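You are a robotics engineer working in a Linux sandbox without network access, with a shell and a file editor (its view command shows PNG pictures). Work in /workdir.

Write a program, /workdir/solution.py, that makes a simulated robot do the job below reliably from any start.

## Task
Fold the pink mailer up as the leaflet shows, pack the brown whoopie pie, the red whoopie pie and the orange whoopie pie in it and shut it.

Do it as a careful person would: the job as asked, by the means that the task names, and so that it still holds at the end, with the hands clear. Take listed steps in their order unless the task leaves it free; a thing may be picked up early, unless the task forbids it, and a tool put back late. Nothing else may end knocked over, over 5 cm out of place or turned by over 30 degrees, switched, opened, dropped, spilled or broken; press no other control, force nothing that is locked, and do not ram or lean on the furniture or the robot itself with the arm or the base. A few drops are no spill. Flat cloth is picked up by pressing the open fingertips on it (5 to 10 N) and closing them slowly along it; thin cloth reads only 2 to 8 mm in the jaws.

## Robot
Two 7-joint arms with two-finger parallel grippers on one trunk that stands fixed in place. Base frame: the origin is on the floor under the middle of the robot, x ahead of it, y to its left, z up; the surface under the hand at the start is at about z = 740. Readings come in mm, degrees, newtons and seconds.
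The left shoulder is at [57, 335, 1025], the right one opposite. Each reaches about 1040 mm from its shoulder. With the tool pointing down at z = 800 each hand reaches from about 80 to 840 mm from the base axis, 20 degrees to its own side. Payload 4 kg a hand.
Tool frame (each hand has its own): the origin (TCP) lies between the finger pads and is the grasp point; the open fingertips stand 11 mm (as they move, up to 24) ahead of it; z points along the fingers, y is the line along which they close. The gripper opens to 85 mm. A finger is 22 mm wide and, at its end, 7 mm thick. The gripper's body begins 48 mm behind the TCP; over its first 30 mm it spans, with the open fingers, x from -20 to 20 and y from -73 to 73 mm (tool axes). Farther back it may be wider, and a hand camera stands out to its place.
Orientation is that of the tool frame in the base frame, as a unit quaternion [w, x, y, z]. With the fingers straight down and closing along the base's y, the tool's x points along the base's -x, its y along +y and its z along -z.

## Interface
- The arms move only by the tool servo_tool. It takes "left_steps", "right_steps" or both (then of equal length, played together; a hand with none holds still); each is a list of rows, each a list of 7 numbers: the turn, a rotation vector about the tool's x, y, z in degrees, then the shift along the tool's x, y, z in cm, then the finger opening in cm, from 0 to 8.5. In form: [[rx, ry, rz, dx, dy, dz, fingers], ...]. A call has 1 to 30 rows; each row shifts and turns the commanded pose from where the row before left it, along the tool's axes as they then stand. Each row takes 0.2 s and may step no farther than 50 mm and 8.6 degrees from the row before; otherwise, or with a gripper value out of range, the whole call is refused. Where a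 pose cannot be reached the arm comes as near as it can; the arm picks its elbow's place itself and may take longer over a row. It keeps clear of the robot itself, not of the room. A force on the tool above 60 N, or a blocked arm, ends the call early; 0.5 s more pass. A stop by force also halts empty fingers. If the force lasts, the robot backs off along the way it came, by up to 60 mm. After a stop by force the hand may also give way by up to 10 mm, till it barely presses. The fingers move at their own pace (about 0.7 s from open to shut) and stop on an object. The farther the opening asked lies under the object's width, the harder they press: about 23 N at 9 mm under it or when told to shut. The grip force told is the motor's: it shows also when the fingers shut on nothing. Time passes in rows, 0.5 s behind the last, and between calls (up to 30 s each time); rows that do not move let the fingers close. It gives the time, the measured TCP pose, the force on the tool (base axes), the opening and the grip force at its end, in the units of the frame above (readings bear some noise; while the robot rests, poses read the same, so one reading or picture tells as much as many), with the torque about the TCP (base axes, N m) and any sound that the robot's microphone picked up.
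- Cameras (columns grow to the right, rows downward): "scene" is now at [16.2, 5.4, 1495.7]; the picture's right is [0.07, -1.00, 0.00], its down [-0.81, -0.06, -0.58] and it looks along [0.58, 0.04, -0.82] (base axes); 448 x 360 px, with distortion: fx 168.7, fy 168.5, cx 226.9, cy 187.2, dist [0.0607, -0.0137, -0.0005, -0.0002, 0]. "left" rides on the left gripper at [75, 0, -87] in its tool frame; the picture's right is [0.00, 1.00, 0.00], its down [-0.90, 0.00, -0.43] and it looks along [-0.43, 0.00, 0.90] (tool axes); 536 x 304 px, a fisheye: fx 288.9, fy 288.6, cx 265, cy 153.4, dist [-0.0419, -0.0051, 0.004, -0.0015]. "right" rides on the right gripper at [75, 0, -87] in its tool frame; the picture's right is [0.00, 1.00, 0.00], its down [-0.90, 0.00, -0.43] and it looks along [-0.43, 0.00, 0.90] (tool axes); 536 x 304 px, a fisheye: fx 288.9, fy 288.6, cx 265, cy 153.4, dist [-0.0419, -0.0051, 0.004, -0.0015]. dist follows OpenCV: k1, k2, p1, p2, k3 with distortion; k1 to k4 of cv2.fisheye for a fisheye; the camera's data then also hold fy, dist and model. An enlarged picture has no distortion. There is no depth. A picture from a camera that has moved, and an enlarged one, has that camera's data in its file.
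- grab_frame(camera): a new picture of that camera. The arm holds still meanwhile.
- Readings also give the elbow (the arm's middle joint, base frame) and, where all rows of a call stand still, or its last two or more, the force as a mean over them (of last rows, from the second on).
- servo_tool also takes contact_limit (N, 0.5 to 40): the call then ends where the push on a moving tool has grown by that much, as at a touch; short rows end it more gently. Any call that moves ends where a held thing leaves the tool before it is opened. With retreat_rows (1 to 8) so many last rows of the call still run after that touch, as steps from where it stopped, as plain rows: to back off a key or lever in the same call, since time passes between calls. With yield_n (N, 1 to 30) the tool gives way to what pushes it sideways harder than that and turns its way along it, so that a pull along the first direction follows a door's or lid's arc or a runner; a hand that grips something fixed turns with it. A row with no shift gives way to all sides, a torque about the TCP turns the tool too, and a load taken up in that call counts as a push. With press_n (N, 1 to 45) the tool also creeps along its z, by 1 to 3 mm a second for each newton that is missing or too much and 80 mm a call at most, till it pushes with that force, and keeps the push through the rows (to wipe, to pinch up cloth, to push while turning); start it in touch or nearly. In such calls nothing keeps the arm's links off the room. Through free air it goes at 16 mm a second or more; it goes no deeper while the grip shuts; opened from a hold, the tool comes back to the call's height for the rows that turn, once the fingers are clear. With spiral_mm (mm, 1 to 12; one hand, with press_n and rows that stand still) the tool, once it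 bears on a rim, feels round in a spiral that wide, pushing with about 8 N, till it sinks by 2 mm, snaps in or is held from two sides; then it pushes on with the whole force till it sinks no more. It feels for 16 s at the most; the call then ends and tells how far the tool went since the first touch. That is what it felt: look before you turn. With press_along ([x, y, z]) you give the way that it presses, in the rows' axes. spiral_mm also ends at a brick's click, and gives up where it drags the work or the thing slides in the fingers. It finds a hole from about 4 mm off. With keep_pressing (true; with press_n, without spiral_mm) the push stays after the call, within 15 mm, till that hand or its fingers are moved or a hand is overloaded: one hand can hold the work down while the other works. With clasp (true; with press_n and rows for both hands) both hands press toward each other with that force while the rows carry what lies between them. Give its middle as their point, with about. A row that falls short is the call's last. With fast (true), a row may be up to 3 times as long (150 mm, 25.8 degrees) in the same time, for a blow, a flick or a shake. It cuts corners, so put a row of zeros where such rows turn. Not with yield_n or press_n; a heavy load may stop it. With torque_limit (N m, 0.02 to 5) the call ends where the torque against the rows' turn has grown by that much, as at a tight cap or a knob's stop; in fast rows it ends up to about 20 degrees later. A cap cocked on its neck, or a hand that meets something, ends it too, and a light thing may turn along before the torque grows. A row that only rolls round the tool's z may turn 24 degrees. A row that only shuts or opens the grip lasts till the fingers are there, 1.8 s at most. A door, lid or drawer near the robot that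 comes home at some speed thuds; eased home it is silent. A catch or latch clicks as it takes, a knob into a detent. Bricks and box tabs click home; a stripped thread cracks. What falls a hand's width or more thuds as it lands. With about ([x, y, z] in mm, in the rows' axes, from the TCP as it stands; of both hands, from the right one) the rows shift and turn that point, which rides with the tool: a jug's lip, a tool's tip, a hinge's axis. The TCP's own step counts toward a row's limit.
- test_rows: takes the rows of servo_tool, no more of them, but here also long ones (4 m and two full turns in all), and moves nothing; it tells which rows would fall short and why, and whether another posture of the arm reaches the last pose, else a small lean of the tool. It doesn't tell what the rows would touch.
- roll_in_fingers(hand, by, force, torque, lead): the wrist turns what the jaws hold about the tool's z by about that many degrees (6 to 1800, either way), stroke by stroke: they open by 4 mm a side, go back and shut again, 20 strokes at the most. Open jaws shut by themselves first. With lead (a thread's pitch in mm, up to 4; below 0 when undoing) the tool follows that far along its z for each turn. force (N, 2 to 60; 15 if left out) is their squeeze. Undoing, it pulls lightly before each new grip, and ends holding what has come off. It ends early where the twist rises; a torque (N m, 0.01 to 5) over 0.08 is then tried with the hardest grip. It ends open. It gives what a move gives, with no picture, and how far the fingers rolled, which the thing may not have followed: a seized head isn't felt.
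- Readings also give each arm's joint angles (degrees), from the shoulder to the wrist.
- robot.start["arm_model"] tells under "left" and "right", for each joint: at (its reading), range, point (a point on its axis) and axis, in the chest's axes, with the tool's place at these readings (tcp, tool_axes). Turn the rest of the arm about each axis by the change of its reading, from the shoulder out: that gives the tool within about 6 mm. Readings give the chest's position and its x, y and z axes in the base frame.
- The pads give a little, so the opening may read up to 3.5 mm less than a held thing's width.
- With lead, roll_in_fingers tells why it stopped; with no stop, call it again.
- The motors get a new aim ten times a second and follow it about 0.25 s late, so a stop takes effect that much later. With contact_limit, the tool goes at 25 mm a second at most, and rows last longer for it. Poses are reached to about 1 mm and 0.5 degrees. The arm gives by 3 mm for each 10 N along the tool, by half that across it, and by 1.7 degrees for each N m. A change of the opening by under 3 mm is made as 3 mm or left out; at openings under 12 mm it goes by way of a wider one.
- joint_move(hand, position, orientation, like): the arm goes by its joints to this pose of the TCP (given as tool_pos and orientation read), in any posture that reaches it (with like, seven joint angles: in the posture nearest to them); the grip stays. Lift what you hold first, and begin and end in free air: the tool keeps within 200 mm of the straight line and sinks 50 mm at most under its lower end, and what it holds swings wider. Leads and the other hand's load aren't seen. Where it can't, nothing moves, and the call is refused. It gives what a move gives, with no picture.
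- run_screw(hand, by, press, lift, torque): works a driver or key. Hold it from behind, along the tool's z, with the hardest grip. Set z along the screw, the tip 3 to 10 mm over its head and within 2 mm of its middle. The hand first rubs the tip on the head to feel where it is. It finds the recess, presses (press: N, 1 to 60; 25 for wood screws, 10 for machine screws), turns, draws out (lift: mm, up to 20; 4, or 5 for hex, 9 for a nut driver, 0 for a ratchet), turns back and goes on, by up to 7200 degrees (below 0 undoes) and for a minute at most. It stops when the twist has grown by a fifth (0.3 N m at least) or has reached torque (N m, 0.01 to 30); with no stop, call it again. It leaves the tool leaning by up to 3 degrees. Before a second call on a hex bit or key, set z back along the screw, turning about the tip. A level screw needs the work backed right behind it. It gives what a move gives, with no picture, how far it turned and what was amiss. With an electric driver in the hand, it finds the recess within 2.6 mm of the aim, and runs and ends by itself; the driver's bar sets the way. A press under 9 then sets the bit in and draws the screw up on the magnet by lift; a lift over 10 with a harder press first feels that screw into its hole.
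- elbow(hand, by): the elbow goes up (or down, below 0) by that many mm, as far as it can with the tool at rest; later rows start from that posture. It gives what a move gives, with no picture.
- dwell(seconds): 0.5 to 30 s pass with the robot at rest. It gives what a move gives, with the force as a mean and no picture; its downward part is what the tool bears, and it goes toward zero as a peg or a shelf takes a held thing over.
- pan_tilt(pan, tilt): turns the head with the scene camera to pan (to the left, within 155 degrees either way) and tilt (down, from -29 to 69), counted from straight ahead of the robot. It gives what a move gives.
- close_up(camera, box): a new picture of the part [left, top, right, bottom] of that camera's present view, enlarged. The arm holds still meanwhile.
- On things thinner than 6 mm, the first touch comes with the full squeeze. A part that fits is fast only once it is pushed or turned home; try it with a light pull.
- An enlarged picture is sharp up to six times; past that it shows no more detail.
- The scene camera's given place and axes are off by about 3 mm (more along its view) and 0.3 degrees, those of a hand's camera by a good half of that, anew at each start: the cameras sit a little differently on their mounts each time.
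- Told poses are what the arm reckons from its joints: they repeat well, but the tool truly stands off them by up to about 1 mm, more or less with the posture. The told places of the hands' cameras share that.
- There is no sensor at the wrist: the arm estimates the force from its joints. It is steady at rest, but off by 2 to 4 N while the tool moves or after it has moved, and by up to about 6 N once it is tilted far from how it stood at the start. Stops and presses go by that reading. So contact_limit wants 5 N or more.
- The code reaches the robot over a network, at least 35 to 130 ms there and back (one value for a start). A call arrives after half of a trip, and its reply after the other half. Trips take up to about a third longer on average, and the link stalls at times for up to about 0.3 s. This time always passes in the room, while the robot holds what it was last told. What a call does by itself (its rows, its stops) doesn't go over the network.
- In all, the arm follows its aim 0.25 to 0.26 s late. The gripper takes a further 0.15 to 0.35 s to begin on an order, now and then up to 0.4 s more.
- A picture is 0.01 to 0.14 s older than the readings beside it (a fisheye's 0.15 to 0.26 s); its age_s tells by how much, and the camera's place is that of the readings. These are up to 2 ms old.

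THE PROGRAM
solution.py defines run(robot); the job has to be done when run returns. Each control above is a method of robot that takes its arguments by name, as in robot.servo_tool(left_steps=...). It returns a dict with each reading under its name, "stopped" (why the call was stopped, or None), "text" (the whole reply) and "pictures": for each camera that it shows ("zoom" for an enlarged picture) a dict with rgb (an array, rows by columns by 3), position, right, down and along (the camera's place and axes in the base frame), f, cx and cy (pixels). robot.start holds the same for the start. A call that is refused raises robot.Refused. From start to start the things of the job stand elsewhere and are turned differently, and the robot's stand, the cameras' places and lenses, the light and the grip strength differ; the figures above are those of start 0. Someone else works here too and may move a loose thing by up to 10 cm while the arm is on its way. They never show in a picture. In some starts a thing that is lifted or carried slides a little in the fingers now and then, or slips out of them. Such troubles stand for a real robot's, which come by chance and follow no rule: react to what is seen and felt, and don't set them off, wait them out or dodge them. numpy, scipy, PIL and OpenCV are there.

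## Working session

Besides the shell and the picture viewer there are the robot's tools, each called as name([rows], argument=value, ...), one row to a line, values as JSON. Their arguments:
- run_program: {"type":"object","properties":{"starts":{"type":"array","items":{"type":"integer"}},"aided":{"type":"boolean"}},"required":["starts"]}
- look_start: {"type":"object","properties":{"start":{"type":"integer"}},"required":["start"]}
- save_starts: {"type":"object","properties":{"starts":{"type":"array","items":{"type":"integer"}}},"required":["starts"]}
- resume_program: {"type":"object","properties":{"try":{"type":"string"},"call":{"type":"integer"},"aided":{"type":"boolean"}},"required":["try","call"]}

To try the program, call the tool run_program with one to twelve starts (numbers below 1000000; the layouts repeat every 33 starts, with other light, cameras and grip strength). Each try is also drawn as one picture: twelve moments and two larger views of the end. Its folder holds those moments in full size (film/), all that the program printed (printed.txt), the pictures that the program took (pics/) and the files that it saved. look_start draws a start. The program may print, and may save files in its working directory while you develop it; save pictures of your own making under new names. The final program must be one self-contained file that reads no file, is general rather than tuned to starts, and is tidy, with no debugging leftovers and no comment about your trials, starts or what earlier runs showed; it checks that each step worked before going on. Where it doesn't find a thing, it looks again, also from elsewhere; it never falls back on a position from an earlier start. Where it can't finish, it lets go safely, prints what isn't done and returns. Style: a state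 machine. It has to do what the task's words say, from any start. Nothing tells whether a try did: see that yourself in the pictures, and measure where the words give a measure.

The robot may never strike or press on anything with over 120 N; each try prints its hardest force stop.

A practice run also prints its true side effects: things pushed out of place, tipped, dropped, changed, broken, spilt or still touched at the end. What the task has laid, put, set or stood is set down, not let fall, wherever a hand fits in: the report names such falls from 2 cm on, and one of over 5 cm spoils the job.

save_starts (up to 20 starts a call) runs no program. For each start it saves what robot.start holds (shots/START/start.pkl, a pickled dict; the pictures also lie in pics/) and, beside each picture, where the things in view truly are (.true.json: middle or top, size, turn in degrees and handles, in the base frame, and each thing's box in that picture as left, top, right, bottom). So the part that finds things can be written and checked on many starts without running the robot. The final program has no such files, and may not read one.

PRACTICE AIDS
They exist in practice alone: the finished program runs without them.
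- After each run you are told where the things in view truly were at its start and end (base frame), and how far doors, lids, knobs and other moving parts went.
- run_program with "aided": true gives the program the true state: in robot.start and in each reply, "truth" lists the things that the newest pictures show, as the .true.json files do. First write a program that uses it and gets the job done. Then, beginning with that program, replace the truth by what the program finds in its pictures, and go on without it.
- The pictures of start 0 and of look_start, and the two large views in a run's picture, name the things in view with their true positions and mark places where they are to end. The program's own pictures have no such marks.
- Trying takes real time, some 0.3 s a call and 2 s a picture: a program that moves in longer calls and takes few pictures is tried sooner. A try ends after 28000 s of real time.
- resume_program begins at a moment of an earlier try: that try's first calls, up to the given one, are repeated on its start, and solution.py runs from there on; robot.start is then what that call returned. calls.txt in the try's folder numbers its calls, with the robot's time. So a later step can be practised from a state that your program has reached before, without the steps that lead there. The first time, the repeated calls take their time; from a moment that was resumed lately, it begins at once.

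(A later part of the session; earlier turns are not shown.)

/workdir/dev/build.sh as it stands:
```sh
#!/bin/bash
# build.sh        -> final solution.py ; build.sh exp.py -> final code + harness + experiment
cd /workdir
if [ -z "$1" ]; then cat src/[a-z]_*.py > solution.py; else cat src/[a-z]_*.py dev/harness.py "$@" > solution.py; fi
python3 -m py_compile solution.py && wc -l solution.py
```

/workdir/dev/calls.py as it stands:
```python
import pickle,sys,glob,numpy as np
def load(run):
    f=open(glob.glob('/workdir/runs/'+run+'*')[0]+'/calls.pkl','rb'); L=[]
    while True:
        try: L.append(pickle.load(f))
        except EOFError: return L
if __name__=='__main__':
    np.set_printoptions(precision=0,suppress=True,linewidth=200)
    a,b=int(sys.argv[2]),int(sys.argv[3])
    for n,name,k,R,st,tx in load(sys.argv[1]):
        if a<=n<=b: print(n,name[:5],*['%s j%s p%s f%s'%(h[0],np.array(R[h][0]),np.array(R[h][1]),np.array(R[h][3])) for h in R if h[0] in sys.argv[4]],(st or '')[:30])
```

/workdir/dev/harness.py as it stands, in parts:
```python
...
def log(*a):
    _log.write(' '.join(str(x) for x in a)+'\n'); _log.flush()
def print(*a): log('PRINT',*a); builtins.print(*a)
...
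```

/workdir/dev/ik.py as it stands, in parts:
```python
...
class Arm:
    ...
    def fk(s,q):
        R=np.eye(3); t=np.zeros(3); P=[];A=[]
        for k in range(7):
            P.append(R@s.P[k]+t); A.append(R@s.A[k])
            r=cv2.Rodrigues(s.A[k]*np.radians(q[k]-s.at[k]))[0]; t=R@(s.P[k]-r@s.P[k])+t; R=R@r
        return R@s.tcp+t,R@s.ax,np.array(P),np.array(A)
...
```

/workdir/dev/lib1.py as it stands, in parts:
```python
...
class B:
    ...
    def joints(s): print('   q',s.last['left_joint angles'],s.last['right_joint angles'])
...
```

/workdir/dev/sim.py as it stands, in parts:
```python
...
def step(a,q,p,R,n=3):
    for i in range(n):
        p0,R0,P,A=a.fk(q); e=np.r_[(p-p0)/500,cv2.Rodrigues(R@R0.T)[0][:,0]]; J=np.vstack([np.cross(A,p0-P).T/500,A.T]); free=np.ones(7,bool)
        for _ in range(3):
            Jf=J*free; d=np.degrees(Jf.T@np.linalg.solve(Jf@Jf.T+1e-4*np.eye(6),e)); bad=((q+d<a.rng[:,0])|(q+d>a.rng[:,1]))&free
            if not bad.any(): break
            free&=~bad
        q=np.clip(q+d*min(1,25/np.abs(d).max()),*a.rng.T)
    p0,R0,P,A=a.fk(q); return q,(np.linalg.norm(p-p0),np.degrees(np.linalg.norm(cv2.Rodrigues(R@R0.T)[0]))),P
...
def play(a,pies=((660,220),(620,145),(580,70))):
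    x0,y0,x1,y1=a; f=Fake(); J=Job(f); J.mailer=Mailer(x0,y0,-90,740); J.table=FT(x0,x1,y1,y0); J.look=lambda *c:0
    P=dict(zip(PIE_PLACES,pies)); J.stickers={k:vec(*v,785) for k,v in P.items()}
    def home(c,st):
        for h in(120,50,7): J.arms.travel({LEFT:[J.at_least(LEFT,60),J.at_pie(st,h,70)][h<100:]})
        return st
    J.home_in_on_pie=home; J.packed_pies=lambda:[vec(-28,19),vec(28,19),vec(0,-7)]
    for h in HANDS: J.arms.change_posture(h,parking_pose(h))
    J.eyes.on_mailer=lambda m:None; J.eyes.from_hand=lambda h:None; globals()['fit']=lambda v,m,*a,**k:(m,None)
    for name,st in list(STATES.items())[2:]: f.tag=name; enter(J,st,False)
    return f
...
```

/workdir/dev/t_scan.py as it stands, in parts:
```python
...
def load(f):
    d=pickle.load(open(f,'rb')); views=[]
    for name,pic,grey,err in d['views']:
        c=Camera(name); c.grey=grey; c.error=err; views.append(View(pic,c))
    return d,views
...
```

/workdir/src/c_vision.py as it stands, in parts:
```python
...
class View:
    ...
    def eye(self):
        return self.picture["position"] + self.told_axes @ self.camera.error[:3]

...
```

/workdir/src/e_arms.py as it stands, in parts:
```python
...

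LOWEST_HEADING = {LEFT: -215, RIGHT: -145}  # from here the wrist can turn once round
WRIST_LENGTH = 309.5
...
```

```bash
cd /workdir; sed -i "s/globals()\['fit'\]=/Job.calibrate.__globals__['fit']=/; s/25\/np.abs(d).max())/25\/(np.abs(d).max()+1e-9))/" dev/sim.py
time python3 dev/sim.py -v 397,-170,505,-170 2>&1 | tail -30; python3 dev/sim.py 397,-320,505,-230 497,-260,530,-210 547,-170,580,-170 447,-200,505,-170 2>&1 | tail -60
```

```text
(397.0, -170.0, 505.0, -170.0) time 620 calls 244
  measure the blank            | l sw -42..-1  | r sw 1..27 
  raise the back wall          | l sw 0..47 j6min -20  | r sw 0..24 
  raise the front wall         | l sw 7..34 j6min 2 j3:4 | r sw 8..77 j7:4
  push the mailer back from th | l sw 5..7 j3:0
  turn the right front ear in  | l sw 3..47 j1:2 j3:0 | r sw 49..67 j7:11
  turn the right back ear in   | r sw 53..56 
  turn the left front ear in   | l sw 3..47 j1:1 j3:0 j7:2 | r sw -7..54 j6min 15 
  turn the left back ear in    | l sw 20..25 j7:13
  raise the left side          | l sw 19..42 
  roll the left side in        | l sw 19..98 ERR 208/23 j1:15 j7:5
  lock the left side           | l sw 97..99 ERR 141/13 j7:5
  raise the right side         | l sw 46..99 ERR 126/12 j7:2 | r sw -7..49 
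  roll the right side in       | r sw 40..86 j7:0
  lock the right side          | r sw 40..41 
  bring the box near the pies  | l sw 10..71  | r sw 13..41 
  pack the brown pie           | l sw 6..23 ERR 12/3 j1:9 j3:3 j7:2
  pack the red pie             | l sw 8..15 j3:5 j7:7
  pack the orange pie          | l sw 10..16 j3:8
  turn the left wing in        | l sw 4..16 j1:0 j3:0 | r sw 13..57 
  turn the right wing in       | l sw 6..12 j1:1 j3:3 | r sw 54..58 
  crease the flap              | r sw 4..57 j6min 16 
  lower the lid                | l sw 6..71 j3:3 j7:0 | r sw 3..15 j6min 19 
  tuck the flap in             | l sw 44..63 j7:4 | r sw 14..14 
  press the lid shut           | r sw 12..36 
(397.0, -320.0, 505.0, -230.0) time 630 calls 248
  raise the back wall          | l sw -48..63 j6min 4  | r sw 2..26 elb 993 j6:3
  raise the front wall         | l sw 4..30 j6min 9 j3:0 | r sw 10..104 elb 939 j7:2
  push the mailer back from th | l sw 6..11 j3:1
  turn the right front ear in  | l sw 4..79 j3:0 j7:2
  turn the left front ear in   | l sw 56..79 j7:1
  roll the left side in        | l sw 57..140 ERR 90/4 elb 857 j5:4 j6:0 j7:1
  lock the left side           | l sw 140..140 elb 975 j6:6
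  raise the right side         | l sw 80..140 elb 991 j6:0 j7:2
  roll the right side in       | r sw 80..132 ERR 21/2 elb 864 j6:2 j7:1
  bring the box near the pies  | l sw 31..98 ERR 18/4 j7:2 | r sw 102..121 elb 926 j6:3
  pack the brown pie           | l sw 5..33 j3:1 j7:0
  pack the red pie             | l sw 7..15 j3:4
  turn the left wing in        | l sw 4..16 j1:2 j3:0 | r sw 102..133 elb 819 j6:3
  turn the right wing in       | l sw 4..9 j1:5 j3:1 | r sw 117..132 elb 839 j6:1
  crease the flap              | r sw 75..120 elb 981 j6:2
  lower the lid                | l sw 4..60 j6min 9 j3:1 j7:0
(497.0, -260.0, 530.0, -210.0) time 627 calls 248
  raise the front wall         | r sw 13..96 elb 988 j7:4
  turn the right front ear in  | l sw -49..30 j7:1
  turn the left front ear in   | l sw -52..30 j6min -8 j7:1
  turn the left back ear in    | l sw -56..-48 j6min 2 
  raise the right side         | l sw -45..33 j7:3
  roll the right side in       | r sw 73..114 elb 924 j7:0
  bring the box near the pies  | l sw 1..34 j7:1
  pack the brown pie           | l sw 1..9 j7:6
  turn the right wing in       | r sw 101..103 elb 968 j6:4
  lower the lid                | l sw -19..62 j6min 16 j7:1
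(547.0, -170.0, 580.0, -170.0) time 618 calls 244
  raise the front wall         | r sw 16..76 j7:1
  turn the left front ear in   | l sw -51..29 j6min 5 
  turn the left back ear in    | l sw -50..-48 j6min 12 
  roll the right side in       | r sw 54..103 elb 965 j7:4
  lower the lid                | l sw -37..55 j6min -19 j7:0
  tuck the flap in             | l sw 43..60 j7:3
(447.0, -200.0, 505.0, -170.0) time 625 calls 248
  raise the back wall          | l sw -0..34 j6min -29 
  raise the front wall         | l sw 13..36 j6min 2  | r sw 11..78 j7:1
  turn the left front ear in   | l sw 4..52 j3:0 j7:1
  turn the left back ear in    | l sw 4..9 j3:0
  raise the left side          | l sw 4..30 j3:0
  roll the left side in        | l sw 4..23 ERR 156/20 j1:4 j3:0 j7:1
  roll the right side in       | r sw 52..100 elb 975 j7:4
  pack the brown pie           | l sw 5..17 j3:1 j7:0
  pack the red pie             | l sw 7..14 j3:4
  turn the left wing in        | l sw 4..15 j1:1 j3:0
  turn the right wing in       | l sw 6..12 j1:2 j3:3
  lower the lid                | l sw 6..69 j3:3 j7:0
  tuck the flap in             | l sw 42..61 j7:5
real	0m2.154s
user	0m2.278s
sys	0m0.074s
```

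```bash
cd /workdir; for r in 062_start5 062_start17; do echo $r; grep == runs/$r/log.txt | awk '{print $1,$4}' > /tmp/st; python3 - <<EOF
import numpy as np
st=[l.split() for l in open('/tmp/st')]; J=np.array([[float(v) for v in [l.split()[0]]+l.split()[2:]] for l in open('runs/$r/joints.txt')])
for (a,n),(b,_) in zip(st,st[1:]+[(9999,0)]):
    Q=J[(J[:,0]>int(a))&(J[:,0]<=int(b)),1:]
    print('%-17s'%n,' '.join('%d..%d'%(Q[:,k].min(),Q[:,k].max()) if k<14 else '|' for k in (0,1,2,4,5,6,99,7,8,9,11,12,13)))
EOF
done
```

```text
062_start5
survey            -69..-69 4..4 -54..-54 3..4 69..69 104..104 | -66..-1 3..48 -51..-2 1..31 69..84 -84..141
lay_at_edge       -69..52 4..78 -54..4 -3..16 46..87 -52..104 | -52..21 3..76 -36..21 -20..10 28..84 -81..105
calibrate_all     -88..46 1..64 -81..1 -1..22 70..92 -85..107 | -46..-1 2..36 -32..14 -8..19 63..70 -76..107
raise_back_wall   50..56 48..71 -40..-35 93..123 53..76 -76..32 | -72..15 51..95 -92..15 -56..41 68..112 0..175
raise_front_wall  35..58 48..69 -50..-33 71..96 46..53 32..82 | -70..-67 77..96 -92..-86 48..54 65..88 161..168
move_to_bench     26..47 59..80 -63..-55 51..55 80..86 99..113 | -70..-70 77..77 -92..-92 48..48 88..88 168..168
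fold_ears         -16..63 53..81 -63..33 -34..51 -10..82 -175..99 | -79..-2 28..88 -92..2 -27..48 19..88 -119..168
close_left_side   -22..37 57..79 -74..-25 14..54 18..74 38..125 | -7..-7 41..41 -5..-5 -28..-27 19..19 -111..-110
close_right_side  35..64 56..66 -45..38 -39..51 50..76 -176..106 | -63..-1 29..109 -120..3 -24..98 35..107 -117..171
bring_near        7..64 0..58 23..42 -38..0 66..69 -175..108 | -72..-47 53..92 -116..-97 46..95 78..99 29..122
pack              7..54 1..72 -8..25 0..14 32..74 108..165 | -72..-72 53..53 -116..-116 46..46 99..99 42..42
fold_wings        -7..53 45..72 -52..-2 -60..12 4..70 92..133 | -72..-37 53..103 -116..-100 39..60 68..117 42..81
crease_flap       -3..-3 66..66 -52..-52 -58..-58 3..4 132..133 | -34..-18 51..72 -90..-66 63..154 74..101 -33..46
crease_lid        40..94 37..60 -12..34 -66..35 -4..59 70..154 | -24..-7 62..70 -82..-76 60..66 78..106 -68..-36
tuck_in           39..76 37..53 -14..12 10..36 38..66 87..128 | -16..-10 70..76 -77..-74 59..62 91..103 -51..-41
press_shut        -2..39 1..37 -14..16 0..10 59..70 107..129 | -71..-32 55..83 -117..-81 47..66 69..100 -70..51
062_start17
survey            -68..-68 4..4 -54..-54 4..4 69..69 104..104 | -66..3 2..36 -62..-3 1..29 60..78 -84..142
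lay_at_edge       -68..45 4..51 -54..4 -4..4 46..69 -40..104 | -39..-1 2..44 -22..-6 1..8 27..69 -8..106
calibrate_all     -12..52 1..46 -22..20 -14..16 66..75 -75..108 | -36..6 1..23 -31..12 -5..14 53..69 -75..107
raise_back_wall   65..74 38..65 -28..-22 92..115 48..74 -97..14 | -85..27 41..82 -84..18 -58..32 57..105 -2..175
raise_front_wall  45..71 33..58 -37..-22 71..97 34..48 14..60 | -82..-73 69..88 -91..-75 41..56 44..73 152..161
move_to_bench     20..42 50..71 -58..-49 43..50 64..73 86..103 | -82..-82 69..69 -91..-91 41..41 73..73 161..161
fold_ears         -26..64 43..80 -67..32 -36..43 -9..72 -171..101 | -82..16 25..82 -91..14 -39..41 14..73 -122..161
close_left_side   -30..28 53..83 -79..-28 18..59 18..68 39..133 | 4..4 39..39 -1..-1 -40..-39 14..14 -109..-109
close_right_side  26..60 47..57 -51..24 -31..54 38..70 -173..103 | -72..15 26..94 -92..13 -30..82 32..79 -120..168
bring_near        -6..62 1..48 11..29 -26..0 54..69 -170..109 | -85..-33 31..64 -100..-40 32..74 14..79 20..117
pack              -6..51 1..63 -12..12 0..19 30..69 108..148 | -85..-85 31..31 -99..-99 31..31 79..79 68..68
```

```bash
cd /workdir; cat > dev/fitik2.py <<'EOF'
import sys; sys.path.insert(0,'/workdir/dev')
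import ik,calls,numpy as np,cv2
from fitik import swivel
from scipy.optimize import least_squares
np.set_printoptions(precision=2,suppress=True,linewidth=200)
A={h:ik.Arm(h) for h in('left','right')}
def data():
    for run in('062_start5','062_start17','062_start13','062_start2'):
        L=calls.load(run)
        for c0,c1 in zip(L,L[1:]):
            if c1[1]!='servo_tool' or c1[4] or 'press_n' in c1[2] or 'contact_limit' in c1[2] or 'reach' in c1[5]: continue
            for h in('left','right'):
                if h+'_steps' in c1[2]: yield run,c1[0],h,np.array(c0[3][h][0]),np.array(c1[2][h+'_steps']),np.array(c1[3][h][0])
def sim(h,q,rows,W,k,rest,sub=2):
    a=A[h]; p,R=a.fk(q)[:2]; mm=999
    for r in rows:
        for s in range(sub):
            p=p+R@r[3:6]*10/sub; R=R@cv2.Rodrigues(np.radians(r[:3]/sub))[0]
            for i in range(2):
                p0,R0,P,Ax=a.fk(q); e=np.r_[(p-p0)/500,cv2.Rodrigues(R@R0.T)[0][:,0]]; J=np.vstack([np.cross(Ax,p0-P).T/500,Ax.T])*W
                Ji=J.T@np.linalg.inv(J@J.T+1e-5*np.eye(6)); q=q+W*(np.degrees(Ji@e)+(np.eye(7)-Ji@J)@(k*(rest-q)/W))
            mm=min(mm,(np.minimum(q-a.rng[:,0],a.rng[:,1]-q)).min())
    return q,mm
if __name__=='__main__':
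    D=list(data()); out=[]
    for run,n,h,q0,rows,q1 in D:
        q,mm=sim(h,q0,rows,np.ones(7),0,q0)
        p0,R0,P,Ax=A[h].fk(q1); nv=np.linalg.svd(np.vstack([np.cross(Ax,p0-P).T/500,Ax.T]))[2][-1]
        out.append((abs((q1-q)@nv),run[4:],n,h[0],len(rows),mm,q0.round(),q1.round(),q.round()))
    out.sort(key=lambda o:-o[0]); print(len(out),np.percentile([o[0] for o in out],[50,75,90,95]))
    for o in out[:22]: print('%.0f %s %d %s n%d m%.0f'%o[:6],*[x.astype(int) for x in o[6:]])
EOF
python3 dev/fitik2.py
```

```text
679 [0.33 0.93 2.41 5.6 ]
106 start5 404 l n7 m18 [ 65  42  10 105 -66  -4 154] [94 56 34 92 29 22 78] [108  70  66  93 -48  26 142]
77 start17 68 r n10 m-45 [-50  41 -20  99 -21  66 154] [-85  75 -84 106  32  65 175] [-72  48 -43 106 -11  58 220]
76 start5 99 r n10 m-35 [-46  55 -24  69 -14  80 144] [-72  85 -92  79  41  84 175] [-64  59 -46  79  -3  72 210]
63 start5 68 l n18 m31 [ 40  62  -2  24   1  91 -85] [-88  12 -81 108  12  70  93] [-34   5 -18 106   2  69 106]
49 start5 250 r n13 m-13 [-62  77 -67  64  22  84 104] [ -60  105 -120   61   66  107  171] [-64  90 -87  61  39  92 185]
44 start5 133 l n12 m-14 [  44   53  -16   56   16   62 -107] [  62   57   33   52  -31   61 -175] [  52   55    4   52   -2   58 -189]
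44 start17 15 l n12 m36 [-68   4 -54 108   4  69 104] [ 35  42   4  77  -3  61 -33] [ 19  46 -26  74  20  64 -48]
43 start5 15 l n13 m35 [-69   4 -54 108   4  69 104] [ 42  42   0  78   0  61 -37] [ 26  46 -28  76  22  64 -52]
41 start5 221 l n12 m-13 [  48   56   -6   51   11   61 -106] [  64   59   38   51  -35   63 -176] [  54   56   11   50   -9   59 -188]
41 start2 101 r n10 m-19 [-71  61 -55  77  12  81 134] [ -85   91 -102   84   46   95  176] [-85  75 -77  83  27  83 194]
31 start13 15 l n14 m19 [-65   4 -50 108   3  70 104] [ 32  66   2  26  -2  80 -41] [ 27  69 -20  21  19  83 -44]
27 start2 70 l n16 m29 [ 44  62 -29  28  25  92 -92] [ -81   41 -107  108   38   86   56] [-81  28 -91 105  29  78  73]
27 start5 403 l n30 m3 [ -3  66 -52 102 -58   3 132] [ 65  42  10 105 -66  -4 154] [ 57  41  -3 105 -79 -12 172]
25 start13 68 r n10 m-11 [-51  56 -46  81  -1  66 127] [-70  76 -82  92  31  65 174] [-68  67 -69  92  17  60 186]
19 start13 30 r n12 m37 [-13  36 -20  84  14  62 -10] [-72   5 -58 108   4  69 103] [-59   4 -43 108   3  69 105]
19 start17 72 r n3 m2 [-85  75 -84 106  32  65 175] [-74  82 -83 120  49  48 152] [-73  74 -76 120  39  41 163]
19 start17 218 r n13 m-4 [-66  68 -59  85  12  66 104] [-72  94 -92  85  45  79 168] [-72  87 -82  85  35  73 176]
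18 start5 15 r n13 m20 [-52   3 -36 108   2  69 105] [  9  66   0  25  -1  80 -14] [  6  68 -12  22  11  82 -15]
13 start5 431 r n12 m10 [ -60   83 -111   88   66   99   51] [ -71   55 -117  108   47  100   40] [ -67   60 -123  108   50  107   34]
12 start13 72 r n3 m3 [-70  76 -82  92  31  65 174] [-60  81 -80 103  44  49 157] [-59  76 -75 103  36  45 163]
12 start17 102 l n3 m5 [  60   48   24   71  -24   50 -171] [  62   56   28   75  -35   41 -163] [  59   55   21   75  -27   39 -168]
12 start17 190 l n3 m2 [  58   48   20   69  -20   50 -173] [  60   56   24   74  -30   40 -166] [  57   55   17   74  -22   39 -171]
```

```bash
cd /workdir; sed -i 's/LOWEST_HEADING = {LEFT: -215, RIGHT: -145}/LOWEST_HEADING = {LEFT: -215, RIGHT: -200}/' src/e_arms.py; python3 dev/sim.py -v 397,-170,505,-170 397,-320,505,-230 497,-260,530,-210 547,-170,580,-170 2>&1 | sed -E 's/\| l [^|]*//' | grep "| r\|time" | grep -v "measure\|back ear\|left wing\|tuck\|press\|lower"
```

```text
(397.0, -170.0, 505.0, -170.0) time 635 calls 247
  raise the back wall          | r sw 0..24 
  raise the front wall         | r sw -17..5 
  turn the right front ear in  | r sw -17..35 
  turn the left front ear in   | r sw -13..34 j6min 20 
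  raise the right side         | r sw -13..33 
  roll the right side in       | r sw -26..29 
  lock the right side          | r sw -26..-25 
  bring the box near the pies  | r sw -26..-1 
  turn the right wing in       | r sw -15..-9 j6:6 j7:10
  crease the flap              | r sw -19..-8 j6min -62 j6:3
(397.0, -320.0, 505.0, -230.0) time 645 calls 251
  raise the back wall          | r sw 2..26 elb 993 j6:3
  raise the front wall         | r sw -23..8 
  turn the right front ear in  | r sw -23..37 
  turn the left front ear in   | r sw -10..38 
  raise the right side         | r sw -10..36 
  roll the right side in       | r sw -21..33 j6:14
  lock the right side          | r sw -21..-20 
  bring the box near the pies  | r sw -21..30 j6min 9 
  turn the right wing in       | r sw 34..39 j6:8
  crease the flap              | r sw -44..38 j6min -67 j6:10
(497.0, -260.0, 530.0, -210.0) time 641 calls 251
  raise the back wall          | r sw 3..32 elb 986 j6:7
  raise the front wall         | r sw -18..11 
  turn the right front ear in  | r sw -18..43 
  turn the left front ear in   | r sw -9..44 
  raise the right side         | r sw -10..41 
  roll the right side in       | r sw -21..38 
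  lock the right side          | r sw -21..-20 
  bring the box near the pies  | r sw -21..39 j6min 11 
  turn the right wing in       | r sw 45..50 j6:7
  crease the flap              | r sw -54..49 j6min -61 j6:11
(547.0, -170.0, 580.0, -170.0) time 633 calls 247
  raise the back wall          | r sw 5..36 elb 996 j6:12
  raise the front wall         | r sw -13..14 
  turn the right front ear in  | r sw -13..47 
  turn the left front ear in   | r sw -12..48 
  raise the right side         | r sw -13..45 
  roll the right side in       | r sw -22..43 
  lock the right side          | r sw -22..-21 
  bring the box near the pies  | r sw -23..-0 j7:13
  turn the right wing in       | r sw 1..7 j6:7
  crease the flap              | r sw -17..5 j6min -50 j6:2
```

```bash
cd /workdir; dev/build.sh dev/none.py
```

```text
1868 solution.py
```

run_program(starts=[35,46,40,43], aided=true)

```text
start 35: the program ran to its end; ended at 752 s after 384 calls; force stops 0; side effects: none; picture: runs/063_start35/film.png
truly, at the start (base frame, mm): pink mailer middle [618.0, -220.0, 742.0], turned -162.0 degrees; brown whoopie pie middle [562.0, 164.0, 766.0], turned -124.0 degrees; pink mailer inside top [619.0, -224.0, 743.0], turned -162.0 degrees; red whoopie pie middle [533.0, 85.0, 766.0], turned -110.0 degrees; orange whoopie pie middle [505.0, 6.0, 766.0], turned -96.0 degrees; pink mailer right wall top middle [461.0, -270.0, 742.0], turned to -0.0 degrees (shut 90.0, open 0.0); pink mailer right inner wall middle [431.0, -280.0, 742.0], turned to -0.0 degrees (shut 90.0, open 0.0); pink mailer right outer wall middle [491.0, -260.0, 742.0], turned to 0.0 degrees (shut 90.0, open 0.0); pink mailer right back ear middle [525.0, -333.0, 742.0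], turned to -0.0 degrees (shut 90.0, open 0.0); pink mailer right front ear middle [477.0, -182.0, 742.0], turned to -0.0 degrees (shut 90.0, open 0.0); serving board middle [533.0, 85.0, 745.0], turned -110.0 degrees; pink mailer right lid wing middle [558.0, -407.0, 742.0], turned to -0.0 degrees (shut 90.0, open 0.0); pink mailer back wall middle [642.0, -297.0, 742.0], turned to -0.0 degrees (shut 90.0, open 0.0); pink mailer front wall middle [593.0, -144.0, 742.0], turned to -0.0 degrees (shut 90.0, open 0.0); pink mailer lid middle [666.0, -372.0, 742.0], turned to -0.0 degrees (shut 90.0, open 0.0); pink mailer tuck flap middle [689.0, -444.0, 741.0], turned to 0.0 degrees (shut 90.0, open 0.0)
truly, at the end (base frame, mm): pink mailer middle [506.0, -219.0, 741.0], turned -91.0 degrees; brown whoopie pie middle [562.0, 164.0, 766.0], turned -124.0 degrees; pink mailer inside top [510.0, -219.0, 743.0], turned -91.0 degrees; red whoopie pie middle [533.0, 85.0, 766.0], turned -110.0 degrees; orange whoopie pie middle [505.0, 6.0, 766.0], turned -96.0 degrees; pink mailer right inner wall middle [505.0, -397.0, 798.0], turned to 1.1 degrees (shut 90.0, open 0.0); pink mailer right wall top middle [505.0, -372.0, 778.0], turned to 1.1 degrees (shut 90.0, open 0.0); pink mailer right lid wing middle [576.0, -333.0, 846.0], turned to 0.9 degrees (shut 90.0, open 0.0); pink mailer right front ear middle [476.0, -320.0, 769.0], turned to 87.3 degrees (shut 90.0, open 0.0); pink mailer right outer wall middle [505.0, -346.0, 759.0], turned to 36.5 degrees (shut 90.0, open 0.0); pink mailer right back ear middle [535.0, -321.0, 769.0], turned to 85.6 degrees (shut 90.0, open 0.0); pink mailer front wall middle [454.0, -219.0, 770.0], turned to 89.0 degrees (shut 90.0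, open 0.0); pink mailer tuck flap middle [606.0, -220.0, 916.0], turned to 0.9 degrees (shut 90.0, open 0.0); pink mailer lid middle [578.0, -220.0, 846.0], turned to -21.2 degrees (shut 90.0, open 0.0); pink mailer back wall middle [558.0, -220.0, 771.0], turned to 89.1 degrees (shut 90.0, open 0.0); pink mailer left wall top middle [507.0, -119.0, 800.0], turned to 84.5 degrees (shut 90.0, open 0.0)
truly, parts that move: pink mailer right wall top turns from 90 (shut) to 0 (open) degrees: -0 at the start, -0.1 to 9.4 on the way, 1.1 at the end; pink mailer right inner wall turns from 90 (shut) to 0 (open) degrees: -0 at the start, -0 to 8.4 on the way, 1.1 at the end; pink mailer right outer wall turns from 90 (shut) to 0 (open) degrees: 0 at the start, 0 to 69.9 on the way, 36.5 at the end; pink mailer right back ear turns from 90 (shut) to 0 (open) degrees: -0 at the start, -71.9 to 145.7 on the way, 85.6 at the end; pink mailer right front ear turns from 90 (shut) to 0 (open) degrees: -0 at the start, -67.7 to 148.7 on the way, 87.3 at the end; pink mailer right lid wing turns from 90 (shut) to 0 (open) degrees: -0 at the start, -0 to 1.9 on the way, 0.9 at the end; pink mailer back wall turns from 90 (shut) to 0 (open) degrees: -0 at the start, -0.3 to 159 on the way, 89.1 at the end; pink mailer front wall turns from 90 (shut) to 0 (open) degrees: -0 at the start, -2.7 to 157.7 on the way, 89 at the end
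Could not raise the right side: the side has caught on the hand
Could not raise the right side: the side has caught on the hand
Could not raise the right side: the side has caught on the hand
Could not raise the right side: the side has caught on the hand
Not done: raise the right side; roll the right side in; lock the right side; bring the box near the pies; pack the brown pie; pack the red pie; pack the orange pie; turn the left wing in; turn the right wing in; crease the flap; lower the lid; tuck the flap in; press the lid shut

start 46: the program ran to its end; ended at 1140 s after 620 calls; force stops 0; side effects: none; picture: runs/063_start46/film.png
truly, at the start (base frame, mm): pink mailer middle [645.0, -242.0, 741.0], turned -81.0 degrees; brown whoopie pie middle [899.0, 135.0, 766.0], turned 149.0 degrees; pink mailer inside top [649.0, -241.0, 743.0], turned -81.0 degrees; red whoopie pie middle [819.0, 160.0, 766.0], turned 163.0 degrees; orange whoopie pie middle [739.0, 185.0, 766.0], turned 177.0 degrees; pink mailer front wall middle [566.0, -255.0, 741.0], turned to 0.0 degrees (shut 90.0, open 0.0); pink mailer left front ear middle [547.0, -134.0, 741.0], turned to -0.0 degrees (shut 90.0, open 0.0); pink mailer left outer wall middle [624.0, -111.0, 741.0], turned to -0.0 degrees (shut 90.0, open 0.0); pink mailer left wall top middle [618.0, -79.0, 741.0], turned to -0.0 degrees (shut 90.0, open 0.0); pink mailer right front ear middle [587.0, -375.0, 741.0], turned to -0.0 degrees (shut 90.0, open 0.0); pink mailer left inner wall middle [613.0, -48.0, 741.0], turned to -0.0 degrees (shut 90.0, open 0.0); pink mailer left back ear middle [703.0, -108.0, 741.0], turned to 0.0 degrees (shut 90.0, open 0.0); pink mailer back wall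 middle [725.0, -229.0, 741.0], turned to -0.0 degrees (shut 90.0, open 0.0); pink mailer right outer wall middle [667.0, -372.0, 741.0], turned to -0.0 degrees (shut 90.0, open 0.0); pink mailer right wall top middle [672.0, -404.0, 741.0], turned to -0.0 degrees (shut 90.0, open 0.0); pink mailer right back ear middle [743.0, -350.0, 741.0], turned to 0.0 degrees (shut 90.0, open 0.0)
truly, at the end (base frame, mm): pink mailer middle [533.0, -124.0, 741.0], turned -99.0 degrees; pink mailer inside top [537.0, -125.0, 743.0], turned -99.0 degrees; pink mailer right wall top middle [518.0, -223.0, 799.0], turned to 92.7 degrees (shut 90.0, open 0.0); pink mailer right front ear middle [489.0, -219.0, 769.0], turned to 89.4 degrees (shut 90.0, open 0.0); pink mailer right outer wall middle [517.0, -227.0, 771.0], turned to 89.5 degrees (shut 90.0, open 0.0); pink mailer right lid wing middle [520.0, -214.0, 777.0], turned to 93.1 degrees (shut 90.0, open 0.0); pink mailer right inner wall middle [518.0, -219.0, 771.0], turned to 86.6 degrees (shut 90.0, open 0.0); pink mailer lid middle [534.0, -124.0, 798.0], turned to 90.9 degrees (shut 90.0, open 0.0); pink mailer front wall middle [482.0, -116.0, 770.0], turned to 89.6 degrees (shut 90.0, open 0.0); pink mailer tuck flap middle [485.0, -117.0, 771.0], turned to 88.6 degrees (shut 90.0, open 0.0); pink mailer back wall middle [584.0, -132.0, 771.0], turned to 90.8 degrees (shut 90.0, open 0.0)
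truly, parts that move: pink mailer front wall turns from 90 (shut) to 0 (open) degrees: 0 at the start, -2.4 to 157.8 on the way, 89.6 at the end; pink mailer left front ear turns from 90 (shut) to 0 (open) degrees: -0 at the start, -68.1 to 149.4 on the way, 89.4 at the end; pink mailer left outer wall turns from 90 (shut) to 0 (open) degrees: -0 at the start, -0 to 90.4 on the way, 89.5 at the end; pink mailer left wall top turns from 90 (shut) to 0 (open) degrees: -0 at the start, -0.4 to 97.7 on the way, 87.3 at the end; pink mailer right front ear turns from 90 (shut) to 0 (open) degrees: -0 at the start, -68.1 to 148.1 on the way, 89.4 at the end; pink mailer left inner wall turns from 90 (shut) to 0 (open) degrees: -0 at the start, -0 to 110 on the way, 92 at the end; pink mailer left back ear turns from 90 (shut) to 0 (open) degrees: 0 at the start, -70.8 to 144.3 on the way, 89.4 at the end; pink mailer back wall turns from 90 (shut) to 0 (open) degrees: -0 at the start, -0.5 to 158.7 on the way, 90.8 at the end
Could not raise the right side: the side has caught on the hand
Could not raise the right side: the side has caught on the hand
Could not pack the brown pie: the brown pie does not keep its place
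Could not pack the brown pie: the pie is not in the fingers
Could not lower the lid: a pose is out of reach
Could not lower the lid: a pose is out of reach
Could not lower the lid: a pose is out of reach
The mailer is folded up, packed and shut.

start 40: the program ran to its end; ended at 861 s after 452 calls; force stops 1, the hardest at 60 N; side effects: none; picture: runs/063_start40/film.png
truly, at the start (base frame, mm): pink mailer middle [498.0, -91.0, 742.0], turned -53.0 degrees; brown whoopie pie middle [430.0, 139.0, 769.0], turned 6.0 degrees; pink mailer inside top [501.0, -88.0, 743.0], turned -53.0 degrees; red whoopie pie middle [509.0, 168.0, 768.0], turned 21.0 degrees; orange whoopie pie middle [587.0, 198.0, 767.0], turned 35.0 degrees; pink mailer front wall middle [434.0, -139.0, 742.0], turned to -0.0 degrees (shut 90.0, open 0.0); pink mailer left front ear middle [362.0, -40.0, 742.0], turned to -0.0 degrees (shut 90.0, open 0.0); pink mailer right front ear middle [508.0, -236.0, 742.0], turned to -0.0 degrees (shut 90.0, open 0.0); pink mailer left outer wall middle [419.0, 15.0, 742.0], turned to -0.0 degrees (shut 90.0, open 0.0); pink mailer right outer wall middle [577.0, -197.0, 742.0], turned to 0.0 degrees (shut 90.0, open 0.0); pink mailer back wall middle [563.0, -43.0, 742.0], turned to 0.1 degrees (shut 90.0, open 0.0); serving board middle [509.0, 168.0, 747.0], turned 21.0 degrees; pink mailer left wall top middle [400.0, 41.0, 742.0], turned to -0.1 degrees (shut 90.0, open 0.0); pink mailer right wall top middle [597.0, -223.0, 742.0], turned to -0.0 degrees (shut 90.0, open 0.0); pink mailer left back ear middle [488.0, 55.0, 742.0], turned to 0.0 degrees (shut 90.0, open 0.0); pink mailer right back ear middle [635.0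, -142.0, 742.0], turned to -0.0 degrees (shut 90.0, open 0.0)
truly, at the end (base frame, mm): pink mailer middle [507.0, -98.0, 741.0], turned -87.0 degrees; brown whoopie pie middle [437.0, 127.0, 766.0], turned 10.0 degrees; pink mailer inside top [511.0, -98.0, 743.0], turned -87.0 degrees; red whoopie pie middle [514.0, 161.0, 766.0], turned 24.0 degrees; orange whoopie pie middle [590.0, 196.0, 766.0], turned 38.0 degrees; pink mailer right inner wall middle [516.0, -277.0, 796.0], turned to 1.1 degrees (shut 90.0, open 0.0); pink mailer right wall top middle [515.0, -252.0, 777.0], turned to 1.1 degrees (shut 90.0, open 0.0); pink mailer right front ear middle [483.0, -201.0, 769.0], turned to 86.6 degrees (shut 90.0, open 0.0); pink mailer right lid wing middle [584.0, -208.0, 846.0], turned to 1.0 degrees (shut 90.0, open 0.0); pink mailer right outer wall middle [513.0, -225.0, 758.0], turned to 35.4 degrees (shut 90.0, open 0.0); pink mailer right back ear middle [542.0, -198.0, 769.0], turned to 86.4 degrees (shut 90.0, open 0.0); serving board middle [514.0, 161.0, 745.0], turned 24.0 degrees; pink mailer front wall middle [456.0, -101.0, 770.0], turned to 88.9 degrees (shut 90.0, open 0.0); berry cream round middle [670.0, 378.0, 750.0], turned 90.0 degrees; vanilla cream round middle [671.0, 462.0, 750.0], turned 90.0 degrees; pink mailer tuck flap middle [607.0, -94.0, 916.0], turned to 0.8 degrees (shut 90.0, open 0.0)
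truly, parts that move: pink mailer front wall turns from 90 (shut) to 0 (open) degrees: -0 at the start, -2.5 to 156.5 on the way, 88.9 at the end; pink mailer left front ear turns from 90 (shut) to 0 (open) degrees: -0 at the start, -63.7 to 147 on the way, 89.4 at the end; pink mailer right front ear turns from 90 (shut) to 0 (open) degrees: -0 at the start, -63.7 to 147.3 on the way, 86.6 at the end; pink mailer left outer wall turns from 90 (shut) to 0 (open) degrees: -0 at the start, -0 to 93.4 on the way, 89.5 at the end; pink mailer right outer wall turns from 90 (shut) to 0 (open) degrees: 0 at the start, 0 to 68.4 on the way, 35.4 at the end; pink mailer back wall turns from 90 (shut) to 0 (open) degrees: 0.1 at the start, -0.3 to 159.1 on the way, 89 at the end; pink mailer left wall top turns from 90 (shut) to 0 (open) degrees: -0.1 at the start, -9.3 to 122.1 on the way, 93.9 at the end; pink mailer right wall top turns from 90 (shut) to 0 (open) degrees: -0 at the start, -0.2 to 9.2 on the way, 1.1 at the end
Could not raise the left side: the side has caught on the hand
Could not raise the left side: the side has caught on the hand
Could not lock the left side: the left tab has not clicked into its slot
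Could not raise the right side: the side has caught on the hand
Could not raise the right side: the side has caught on the hand
Could not raise the right side: the side has caught on the hand
Could not raise the right side: the side has caught on the hand
Not done: raise the right side; roll the right side in; lock the right side; bring the box near the pies; pack the brown pie; pack the red pie; pack the orange pie; turn the left wing in; turn the right wing in; crease the flap; lower the lid; tuck the flap in; press the lid shut

start 43: the program ran to its end; ended at 955 s after 527 calls; force stops 0; side effects: none; picture: runs/063_start43/film.png
truly, at the start (base frame, mm): pink mailer middle [545.0, -296.0, 742.0], turned 141.0 degrees; brown whoopie pie middle [482.0, 45.0, 766.0], turned 5.0 degrees; pink mailer inside top [543.0, -299.0, 743.0], turned 141.0 degrees; red whoopie pie middle [561.0, 73.0, 766.0], turned 19.0 degrees; orange whoopie pie middle [641.0, 100.0, 766.0], turned 33.0 degrees; pink mailer right back ear middle [400.0, -282.0, 742.0], turned to -0.0 degrees (shut 90.0, open 0.0); pink mailer right lid wing middle [357.0, -351.0, 742.0], turned to -0.0 degrees (shut 90.0, open 0.0); pink mailer back wall middle [495.0, -359.0, 742.0], turned to -0.0 degrees (shut 90.0, open 0.0); pink mailer lid middle [446.0, -421.0, 742.0], turned to -0.0 degrees (shut 90.0, open 0.0); serving board middle [561.0, 73.0, 745.0], turned 19.0 degrees; pink mailer right outer wall middle [442.0, -214.0, 742.0], turned to -0.0 degrees (shut 90.0, open 0.0); pink mailer tuck flap middle [399.0, -480.0, 741.0], turned to 0.0 degrees (shut 90.0, open 0.0); pink mailer right wall top middle [416.0, -194.0, 742.0], turned to -0.0 degrees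 (shut 90.0, open 0.0); pink mailer right inner wall middle [392.0, -174.0, 742.0], turned to -0.0 degrees (shut 90.0, open 0.0); pink mailer left lid wing middle [534.0, -492.0, 742.0], turned to -0.0 degrees (shut 90.0, open 0.0); pink mailer left back ear middle [592.0, -434.0, 742.0], turned to 0.0 degrees (shut 90.0, open 0.0)
truly, at the end (base frame, mm): pink mailer middle [522.0, -233.0, 741.0], turned -97.0 degrees; pink mailer inside top [526.0, -233.0, 743.0], turned -97.0 degrees; pink mailer right wall top middle [510.0, -332.0, 800.0], turned to 87.4 degrees (shut 90.0, open 0.0); pink mailer right front ear middle [481.0, -329.0, 769.0], turned to 89.4 degrees (shut 90.0, open 0.0); pink mailer right outer wall middle [510.0, -336.0, 771.0], turned to 89.5 degrees (shut 90.0, open 0.0); pink mailer right lid wing middle [512.0, -324.0, 776.0], turned to 90.6 degrees (shut 90.0, open 0.0); pink mailer right inner wall middle [510.0, -329.0, 772.0], turned to 91.9 degrees (shut 90.0, open 0.0); pink mailer lid middle [522.0, -233.0, 797.0], turned to 91.5 degrees (shut 90.0, open 0.0); pink mailer front wall middle [470.0, -227.0, 770.0], turned to 89.3 degrees (shut 90.0, open 0.0); pink mailer tuck flap middle [473.0, -227.0, 769.0], turned to 88.0 degrees (shut 90.0, open 0.0); pink mailer back wall middle [572.0, -239.0, 771.0], turned to 91.1 degrees (shut 90.0, open 0.0); pink mailer left wall top middle [534.0, -133.0, 800.0], turned to 86.5 degrees (shut 90.0, open 0.0); pink mailer left lid wing middle [534.0, -143.0, 776.0], turned to 94.5 degrees (shut 90.0, open 0.0); pink mailer left front ear middle [504.0, -130.0, 769.0], turned to 89.4 degrees (shut 90.0, open 0.0); pink mailer left inner wall middle [533.0, -137.0, 772.0], turned to 92.8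 degrees (shut 90.0, open 0.0); vanilla cream round middle [671.0, 412.0, 750.0], turned 90.0 degrees
truly, parts that move: pink mailer right back ear turns from 90 (shut) to 0 (open) degrees: -0 at the start, -72 to 146.5 on the way, 89.4 at the end; pink mailer right lid wing turns from 90 (shut) to 0 (open) degrees: -0 at the start, -0 to 155.2 on the way, 90.6 at the end; pink mailer back wall turns from 90 (shut) to 0 (open) degrees: -0 at the start, -0.2 to 159 on the way, 91.1 at the end; pink mailer lid turns from 90 (shut) to 0 (open) degrees: -0 at the start, -44.7 to 91.5 on the way, 91.5 at the end; pink mailer right outer wall turns from 90 (shut) to 0 (open) degrees: -0 at the start, -0 to 90.4 on the way, 89.5 at the end; pink mailer tuck flap turns from 90 (shut) to 0 (open) degrees: 0 at the start, 0 to 114 on the way, 88 at the end; pink mailer right wall top turns from 90 (shut) to 0 (open) degrees: -0 at the start, -0.2 to 99.2 on the way, 87.4 at the end; pink mailer right inner wall turns from 90 (shut) to 0 (open) degrees: -0 at the start, -0 to 109.4 on the way, 91.9 at the end
Could not pack the brown pie: the pie is not in the fingers
Could not pack the orange pie: a pose is out of reach
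Could not pack the orange pie: the orange pie is not to be seen
Could not tuck the flap in: a pose is out of reach
The mailer is folded up, packed and shut.
```

```bash
cd /workdir; cat > dev/lg.sh <<'EOF'
#!/bin/bash
# lg.sh RUN FROMPATTERN [N] : log lines from a pattern on, shortened
f=$(ls -d /workdir/runs/$1*|head -1)/log.txt
awk -v p="$2" 'index($0,p){on=1} on' $f | head -${3:-40} | cut -c1-${4:-170}
EOF
chmod +x dev/lg.sh; dev/lg.sh 063_start35 "== raise the left side" 26; echo; dev/lg.sh 063_start40 "== raise the left side" 42; cat runs/063_start35/calls.txt | sed -n '250,262p' | cut -c1-250
```

```text
193 t358 == raise the left side
   196 t358 look 507 -322 -90.8 mv 0 err 0.7 -0.3 -0.2 
   210 t381 look 507 -323 -90.8 mv 0 err 1.0 0.5 -0.3 Lo 16/16 Lt 6/9 Li 11/8
   218 t409 look 507 -323 -90.8 mv 1 err 0.4 0.3 -0.2 Lo 51/51 Lt 30/37 Li 10/2
218 t409 == roll the left side in
   221 t409 look 508 -323 -90.8 mv 0 err 0.5 0.3 -0.2 Lt 29/37 Li 10/2
   call 227 servo_tool ['stopped in row 5 (left hand): the held thing left the tool; the commanded pose is now the measured one']
   call 228 servo_tool ['heard: click']
   234 t436 look 508 -323 -91.0 mv 1 err 1.3 0.4 -0.5 Lo 89/90 Lt 90/80 Li 90/99 Lfe 85/89
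234 t436 == lock the left side
238 t441 == raise the right side
   249 t465 look 508 -323 -91.2 mv 1 err 1.3 0.2 -0.7 Lt 90/84 Li 90/95
   263 t486 look 509 -324 -91.2 mv 1 err 1.1 0.2 -0.1 Lt 90/84 Li 90/95 Ro 15/16 Rt 9/9 Ri 9/8
PRINT Could not raise the right side: the side has caught on the hand
   273 t522 withdraw []  
273 t522 == raise the right side
   276 t522 look 508 -299 -90.9 mv 26 err 1.6 0.4 -0.3 Lt 90/84 Ro 32/34 Rt 4/1 Ri 3/1
   286 t542 look 509 -300 -91.1 mv 2 err 1.7 0.4 -0.5 Lt 90/84 Li 90/95
   300 t563 look 509 -301 -91.0 mv 1 err 1.0 0.4 -0.4 Lt 90/84 Li 90/95 Ro 32/33 Rt 2/1 Ri 2/1
PRINT Could not raise the right side: the side has caught on the hand
   310 t598 withdraw []  
310 t598 == raise the right side
   313 t598 look 507 -273 -90.6 mv 28 err 1.5 0.7 -0.1 Lt 90/84 Ro 34/35 Rt 4/1 Ri 2/1
   323 t618 look 509 -275 -90.7 mv 2 err 1.6 0.4 -0.2 Lt 90/84 Li 90/95
   337 t641 look 509 -276 -90.7 mv 1 err 1.3 0.2 -0.2 Lt 90/84 Li 90/95 Ro 34/35 Rt 2/1 Ri 2/1
PRINT Could not raise the right side: the side has caught on the hand

176 t324 == raise the left side
   179 t324 look 506 -180 -90.5 mv 0 err 1.4 0.0 -0.5 
   193 t346 look 507 -180 -90.5 mv 1 err 1.0 0.1 -0.5 Lo 12/12 Lt 11/12 Li 13/13
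PRINT Could not raise the left side: the side has caught on the hand
   203 t381 withdraw []  
203 t381 == raise the left side
   206 t381 look 506 -181 -90.8 mv 2 err 1.3 0.3 -0.3 Lo 33/? Lt 7/? Li 7/?
   216 t398 look 506 -181 -90.6 mv 1 err 0.9 0.4 -0.1 
   230 t420 look 507 -181 -90.7 mv 1 err 1.6 0.5 -0.2 Lo 34/34 Lt 6/5 Li 5/6
PRINT Could not raise the left side: the side has caught on the hand
   240 t453 withdraw []  
240 t453 == raise the left side
   243 t453 look 505 -182 -90.8 mv 2 err 1.2 0.0 -0.3 Lo 36/? Lt 7/? Li 7/?
243 t453 == roll the left side in
   253 t470 look 505 -182 -90.7 mv 0 err 1.1 0.3 -0.2 
   266 t496 look 507 -182 -91.0 mv 2 err 1.5 0.3 -0.4 Lo 85/82 Lt 90/2 Li 90/12 Lfe 83/88 Lbe 84/88
266 t496 == lock the left side
PRINT Could not lock the left side: the left tab has not clicked into its slot
   call 271 servo_tool ['stopped in row 1 (right hand): the force on the tool passed its limit at 60 N (the readings are from after the stop); the commanded pose is now t
   279 t525 withdraw []  
279 t525 == lock the left side
   282 t525 look 508 -196 -88.8 mv 17 err 1.9 -0.5 -0.5 
   292 t543 look 508 -196 -88.7 mv 0 err 1.1 -0.3 -0.4 Lt 90/60 Li 90/-48
   call 302 servo_tool ['heard: click']
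306 t573 == raise the right side
   317 t596 look 510 -197 -89.0 mv 3 err 2.1 -0.4 -0.7 Li 90/85
   331 t616 look 511 -198 -89.0 mv 1 err 2.0 -0.3 -0.1 Li 90/85 Ro 15/16 Rt 9/9 Ri 10/8
PRINT Could not raise the right side: the side has caught on the hand
   341 t646 withdraw []  
341 t646 == raise the right side
   344 t646 look 510 -171 -88.5 mv 28 err 1.9 -0.2 -0.2 Ro 30/32 Rt 3/1 Ri 3/1
   354 t663 look 511 -172 -88.5 mv 1 err 1.5 0.1 -0.2 Li 90/85
   368 t684 look 511 -173 -88.6 mv 1 err 2.2 0.4 -0.3 Li 90/85 Ro 30/32 Rt 3/1 Ri 1/1
PRINT Could not raise the right side: the side has caught on the hand
   378 t717 withdraw []  
378 t717 == raise the right side
   381 t717 look 511 -146 -88.3 mv 27 err 2.5 0.0 -0.0 Ro 32/34 Rt 3/1 Ri 1/1
   391 t735 look 511 -147 -88.3 mv 1 err 2.1 0.3 -0.1 Li 90/85
   405 t758 look 512 -147 -88.5 mv 1 err 1.8 -0.3 -0.2 Li 90/85 Ro 32/34 Rt 3/1 Ri 2/1
PRINT Could not raise the right side: the side has caught on the hand
   415 t791 withdraw []  
415 t791 == raise the right side
250 467.9 s servo_tool
251 470.4 s servo_tool
252 471.7 s servo_tool
253 472.6 s servo_tool
254 473.8 s servo_tool
255 475.4 s servo_tool
256 478.3 s servo_tool
257 479.1 s servo_tool
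258 480.4 s servo_tool
259 482.1 s servo_tool
260 486.5 s servo_tool
261 486.6 s close_up
262 486.8 s grab_frame
```

```bash
cd /workdir; python3 dev/calls.py 063_start35 260 265 r; python3 - <<'EOF'
import sys; sys.path.insert(0,'/workdir/dev')
import calls
for n,name,k,R,st,tx in calls.load('063_start35'):
    if n in (264,): print(tx,len(k['right_steps']))
EOF
cat > dev/x1.py <<'EOF'
def run(robot):
    robot.close_up(camera='scene',box=[270,170,370,250])
    r=robot.grab_frame(camera='right')
    r=robot.grab_frame(camera='left')
    log([(t['name'],t.get('now'),t['centre']) for t in r['truth'] if 'right' in t['name'] or t['name']=='pink mailer'])
EOF
dev/build.sh dev/x1.py
```

```text
260 servo r j[-60.  74. -45.  59.   7.  82. 120.] p[ 530. -550.  789.] f[-2. -3.  1.] 
264 servo r j[-63.  68. -47.  77.   4.  70. 116.] p[ 506. -478.  810.] f[-3. -2.  4.] stopped in row 20 (right hand)
265 servo r j[-63.  68. -47.  77.   4.  70. 116.] p[ 507. -478.  809.] f[-2.  0.  2.] 
t: 492.7
left_tool_pos: [513.0, -292.2, 768.4]
left_orientation: [0.126, 0.347, 0.927, -0.061]
left_contact_force: [-3.4, 6.3, 24.3]
left_still pressing with: 25
left_wrist_torque: [0.22, 0.25, -0.12]
left_width: 0.0
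left_grip_force: 35.2
left_joint angles: [71.6, 76.4, 61.5, 43.8, -63.6, 65.7, -171 23
1872 solution.py
```

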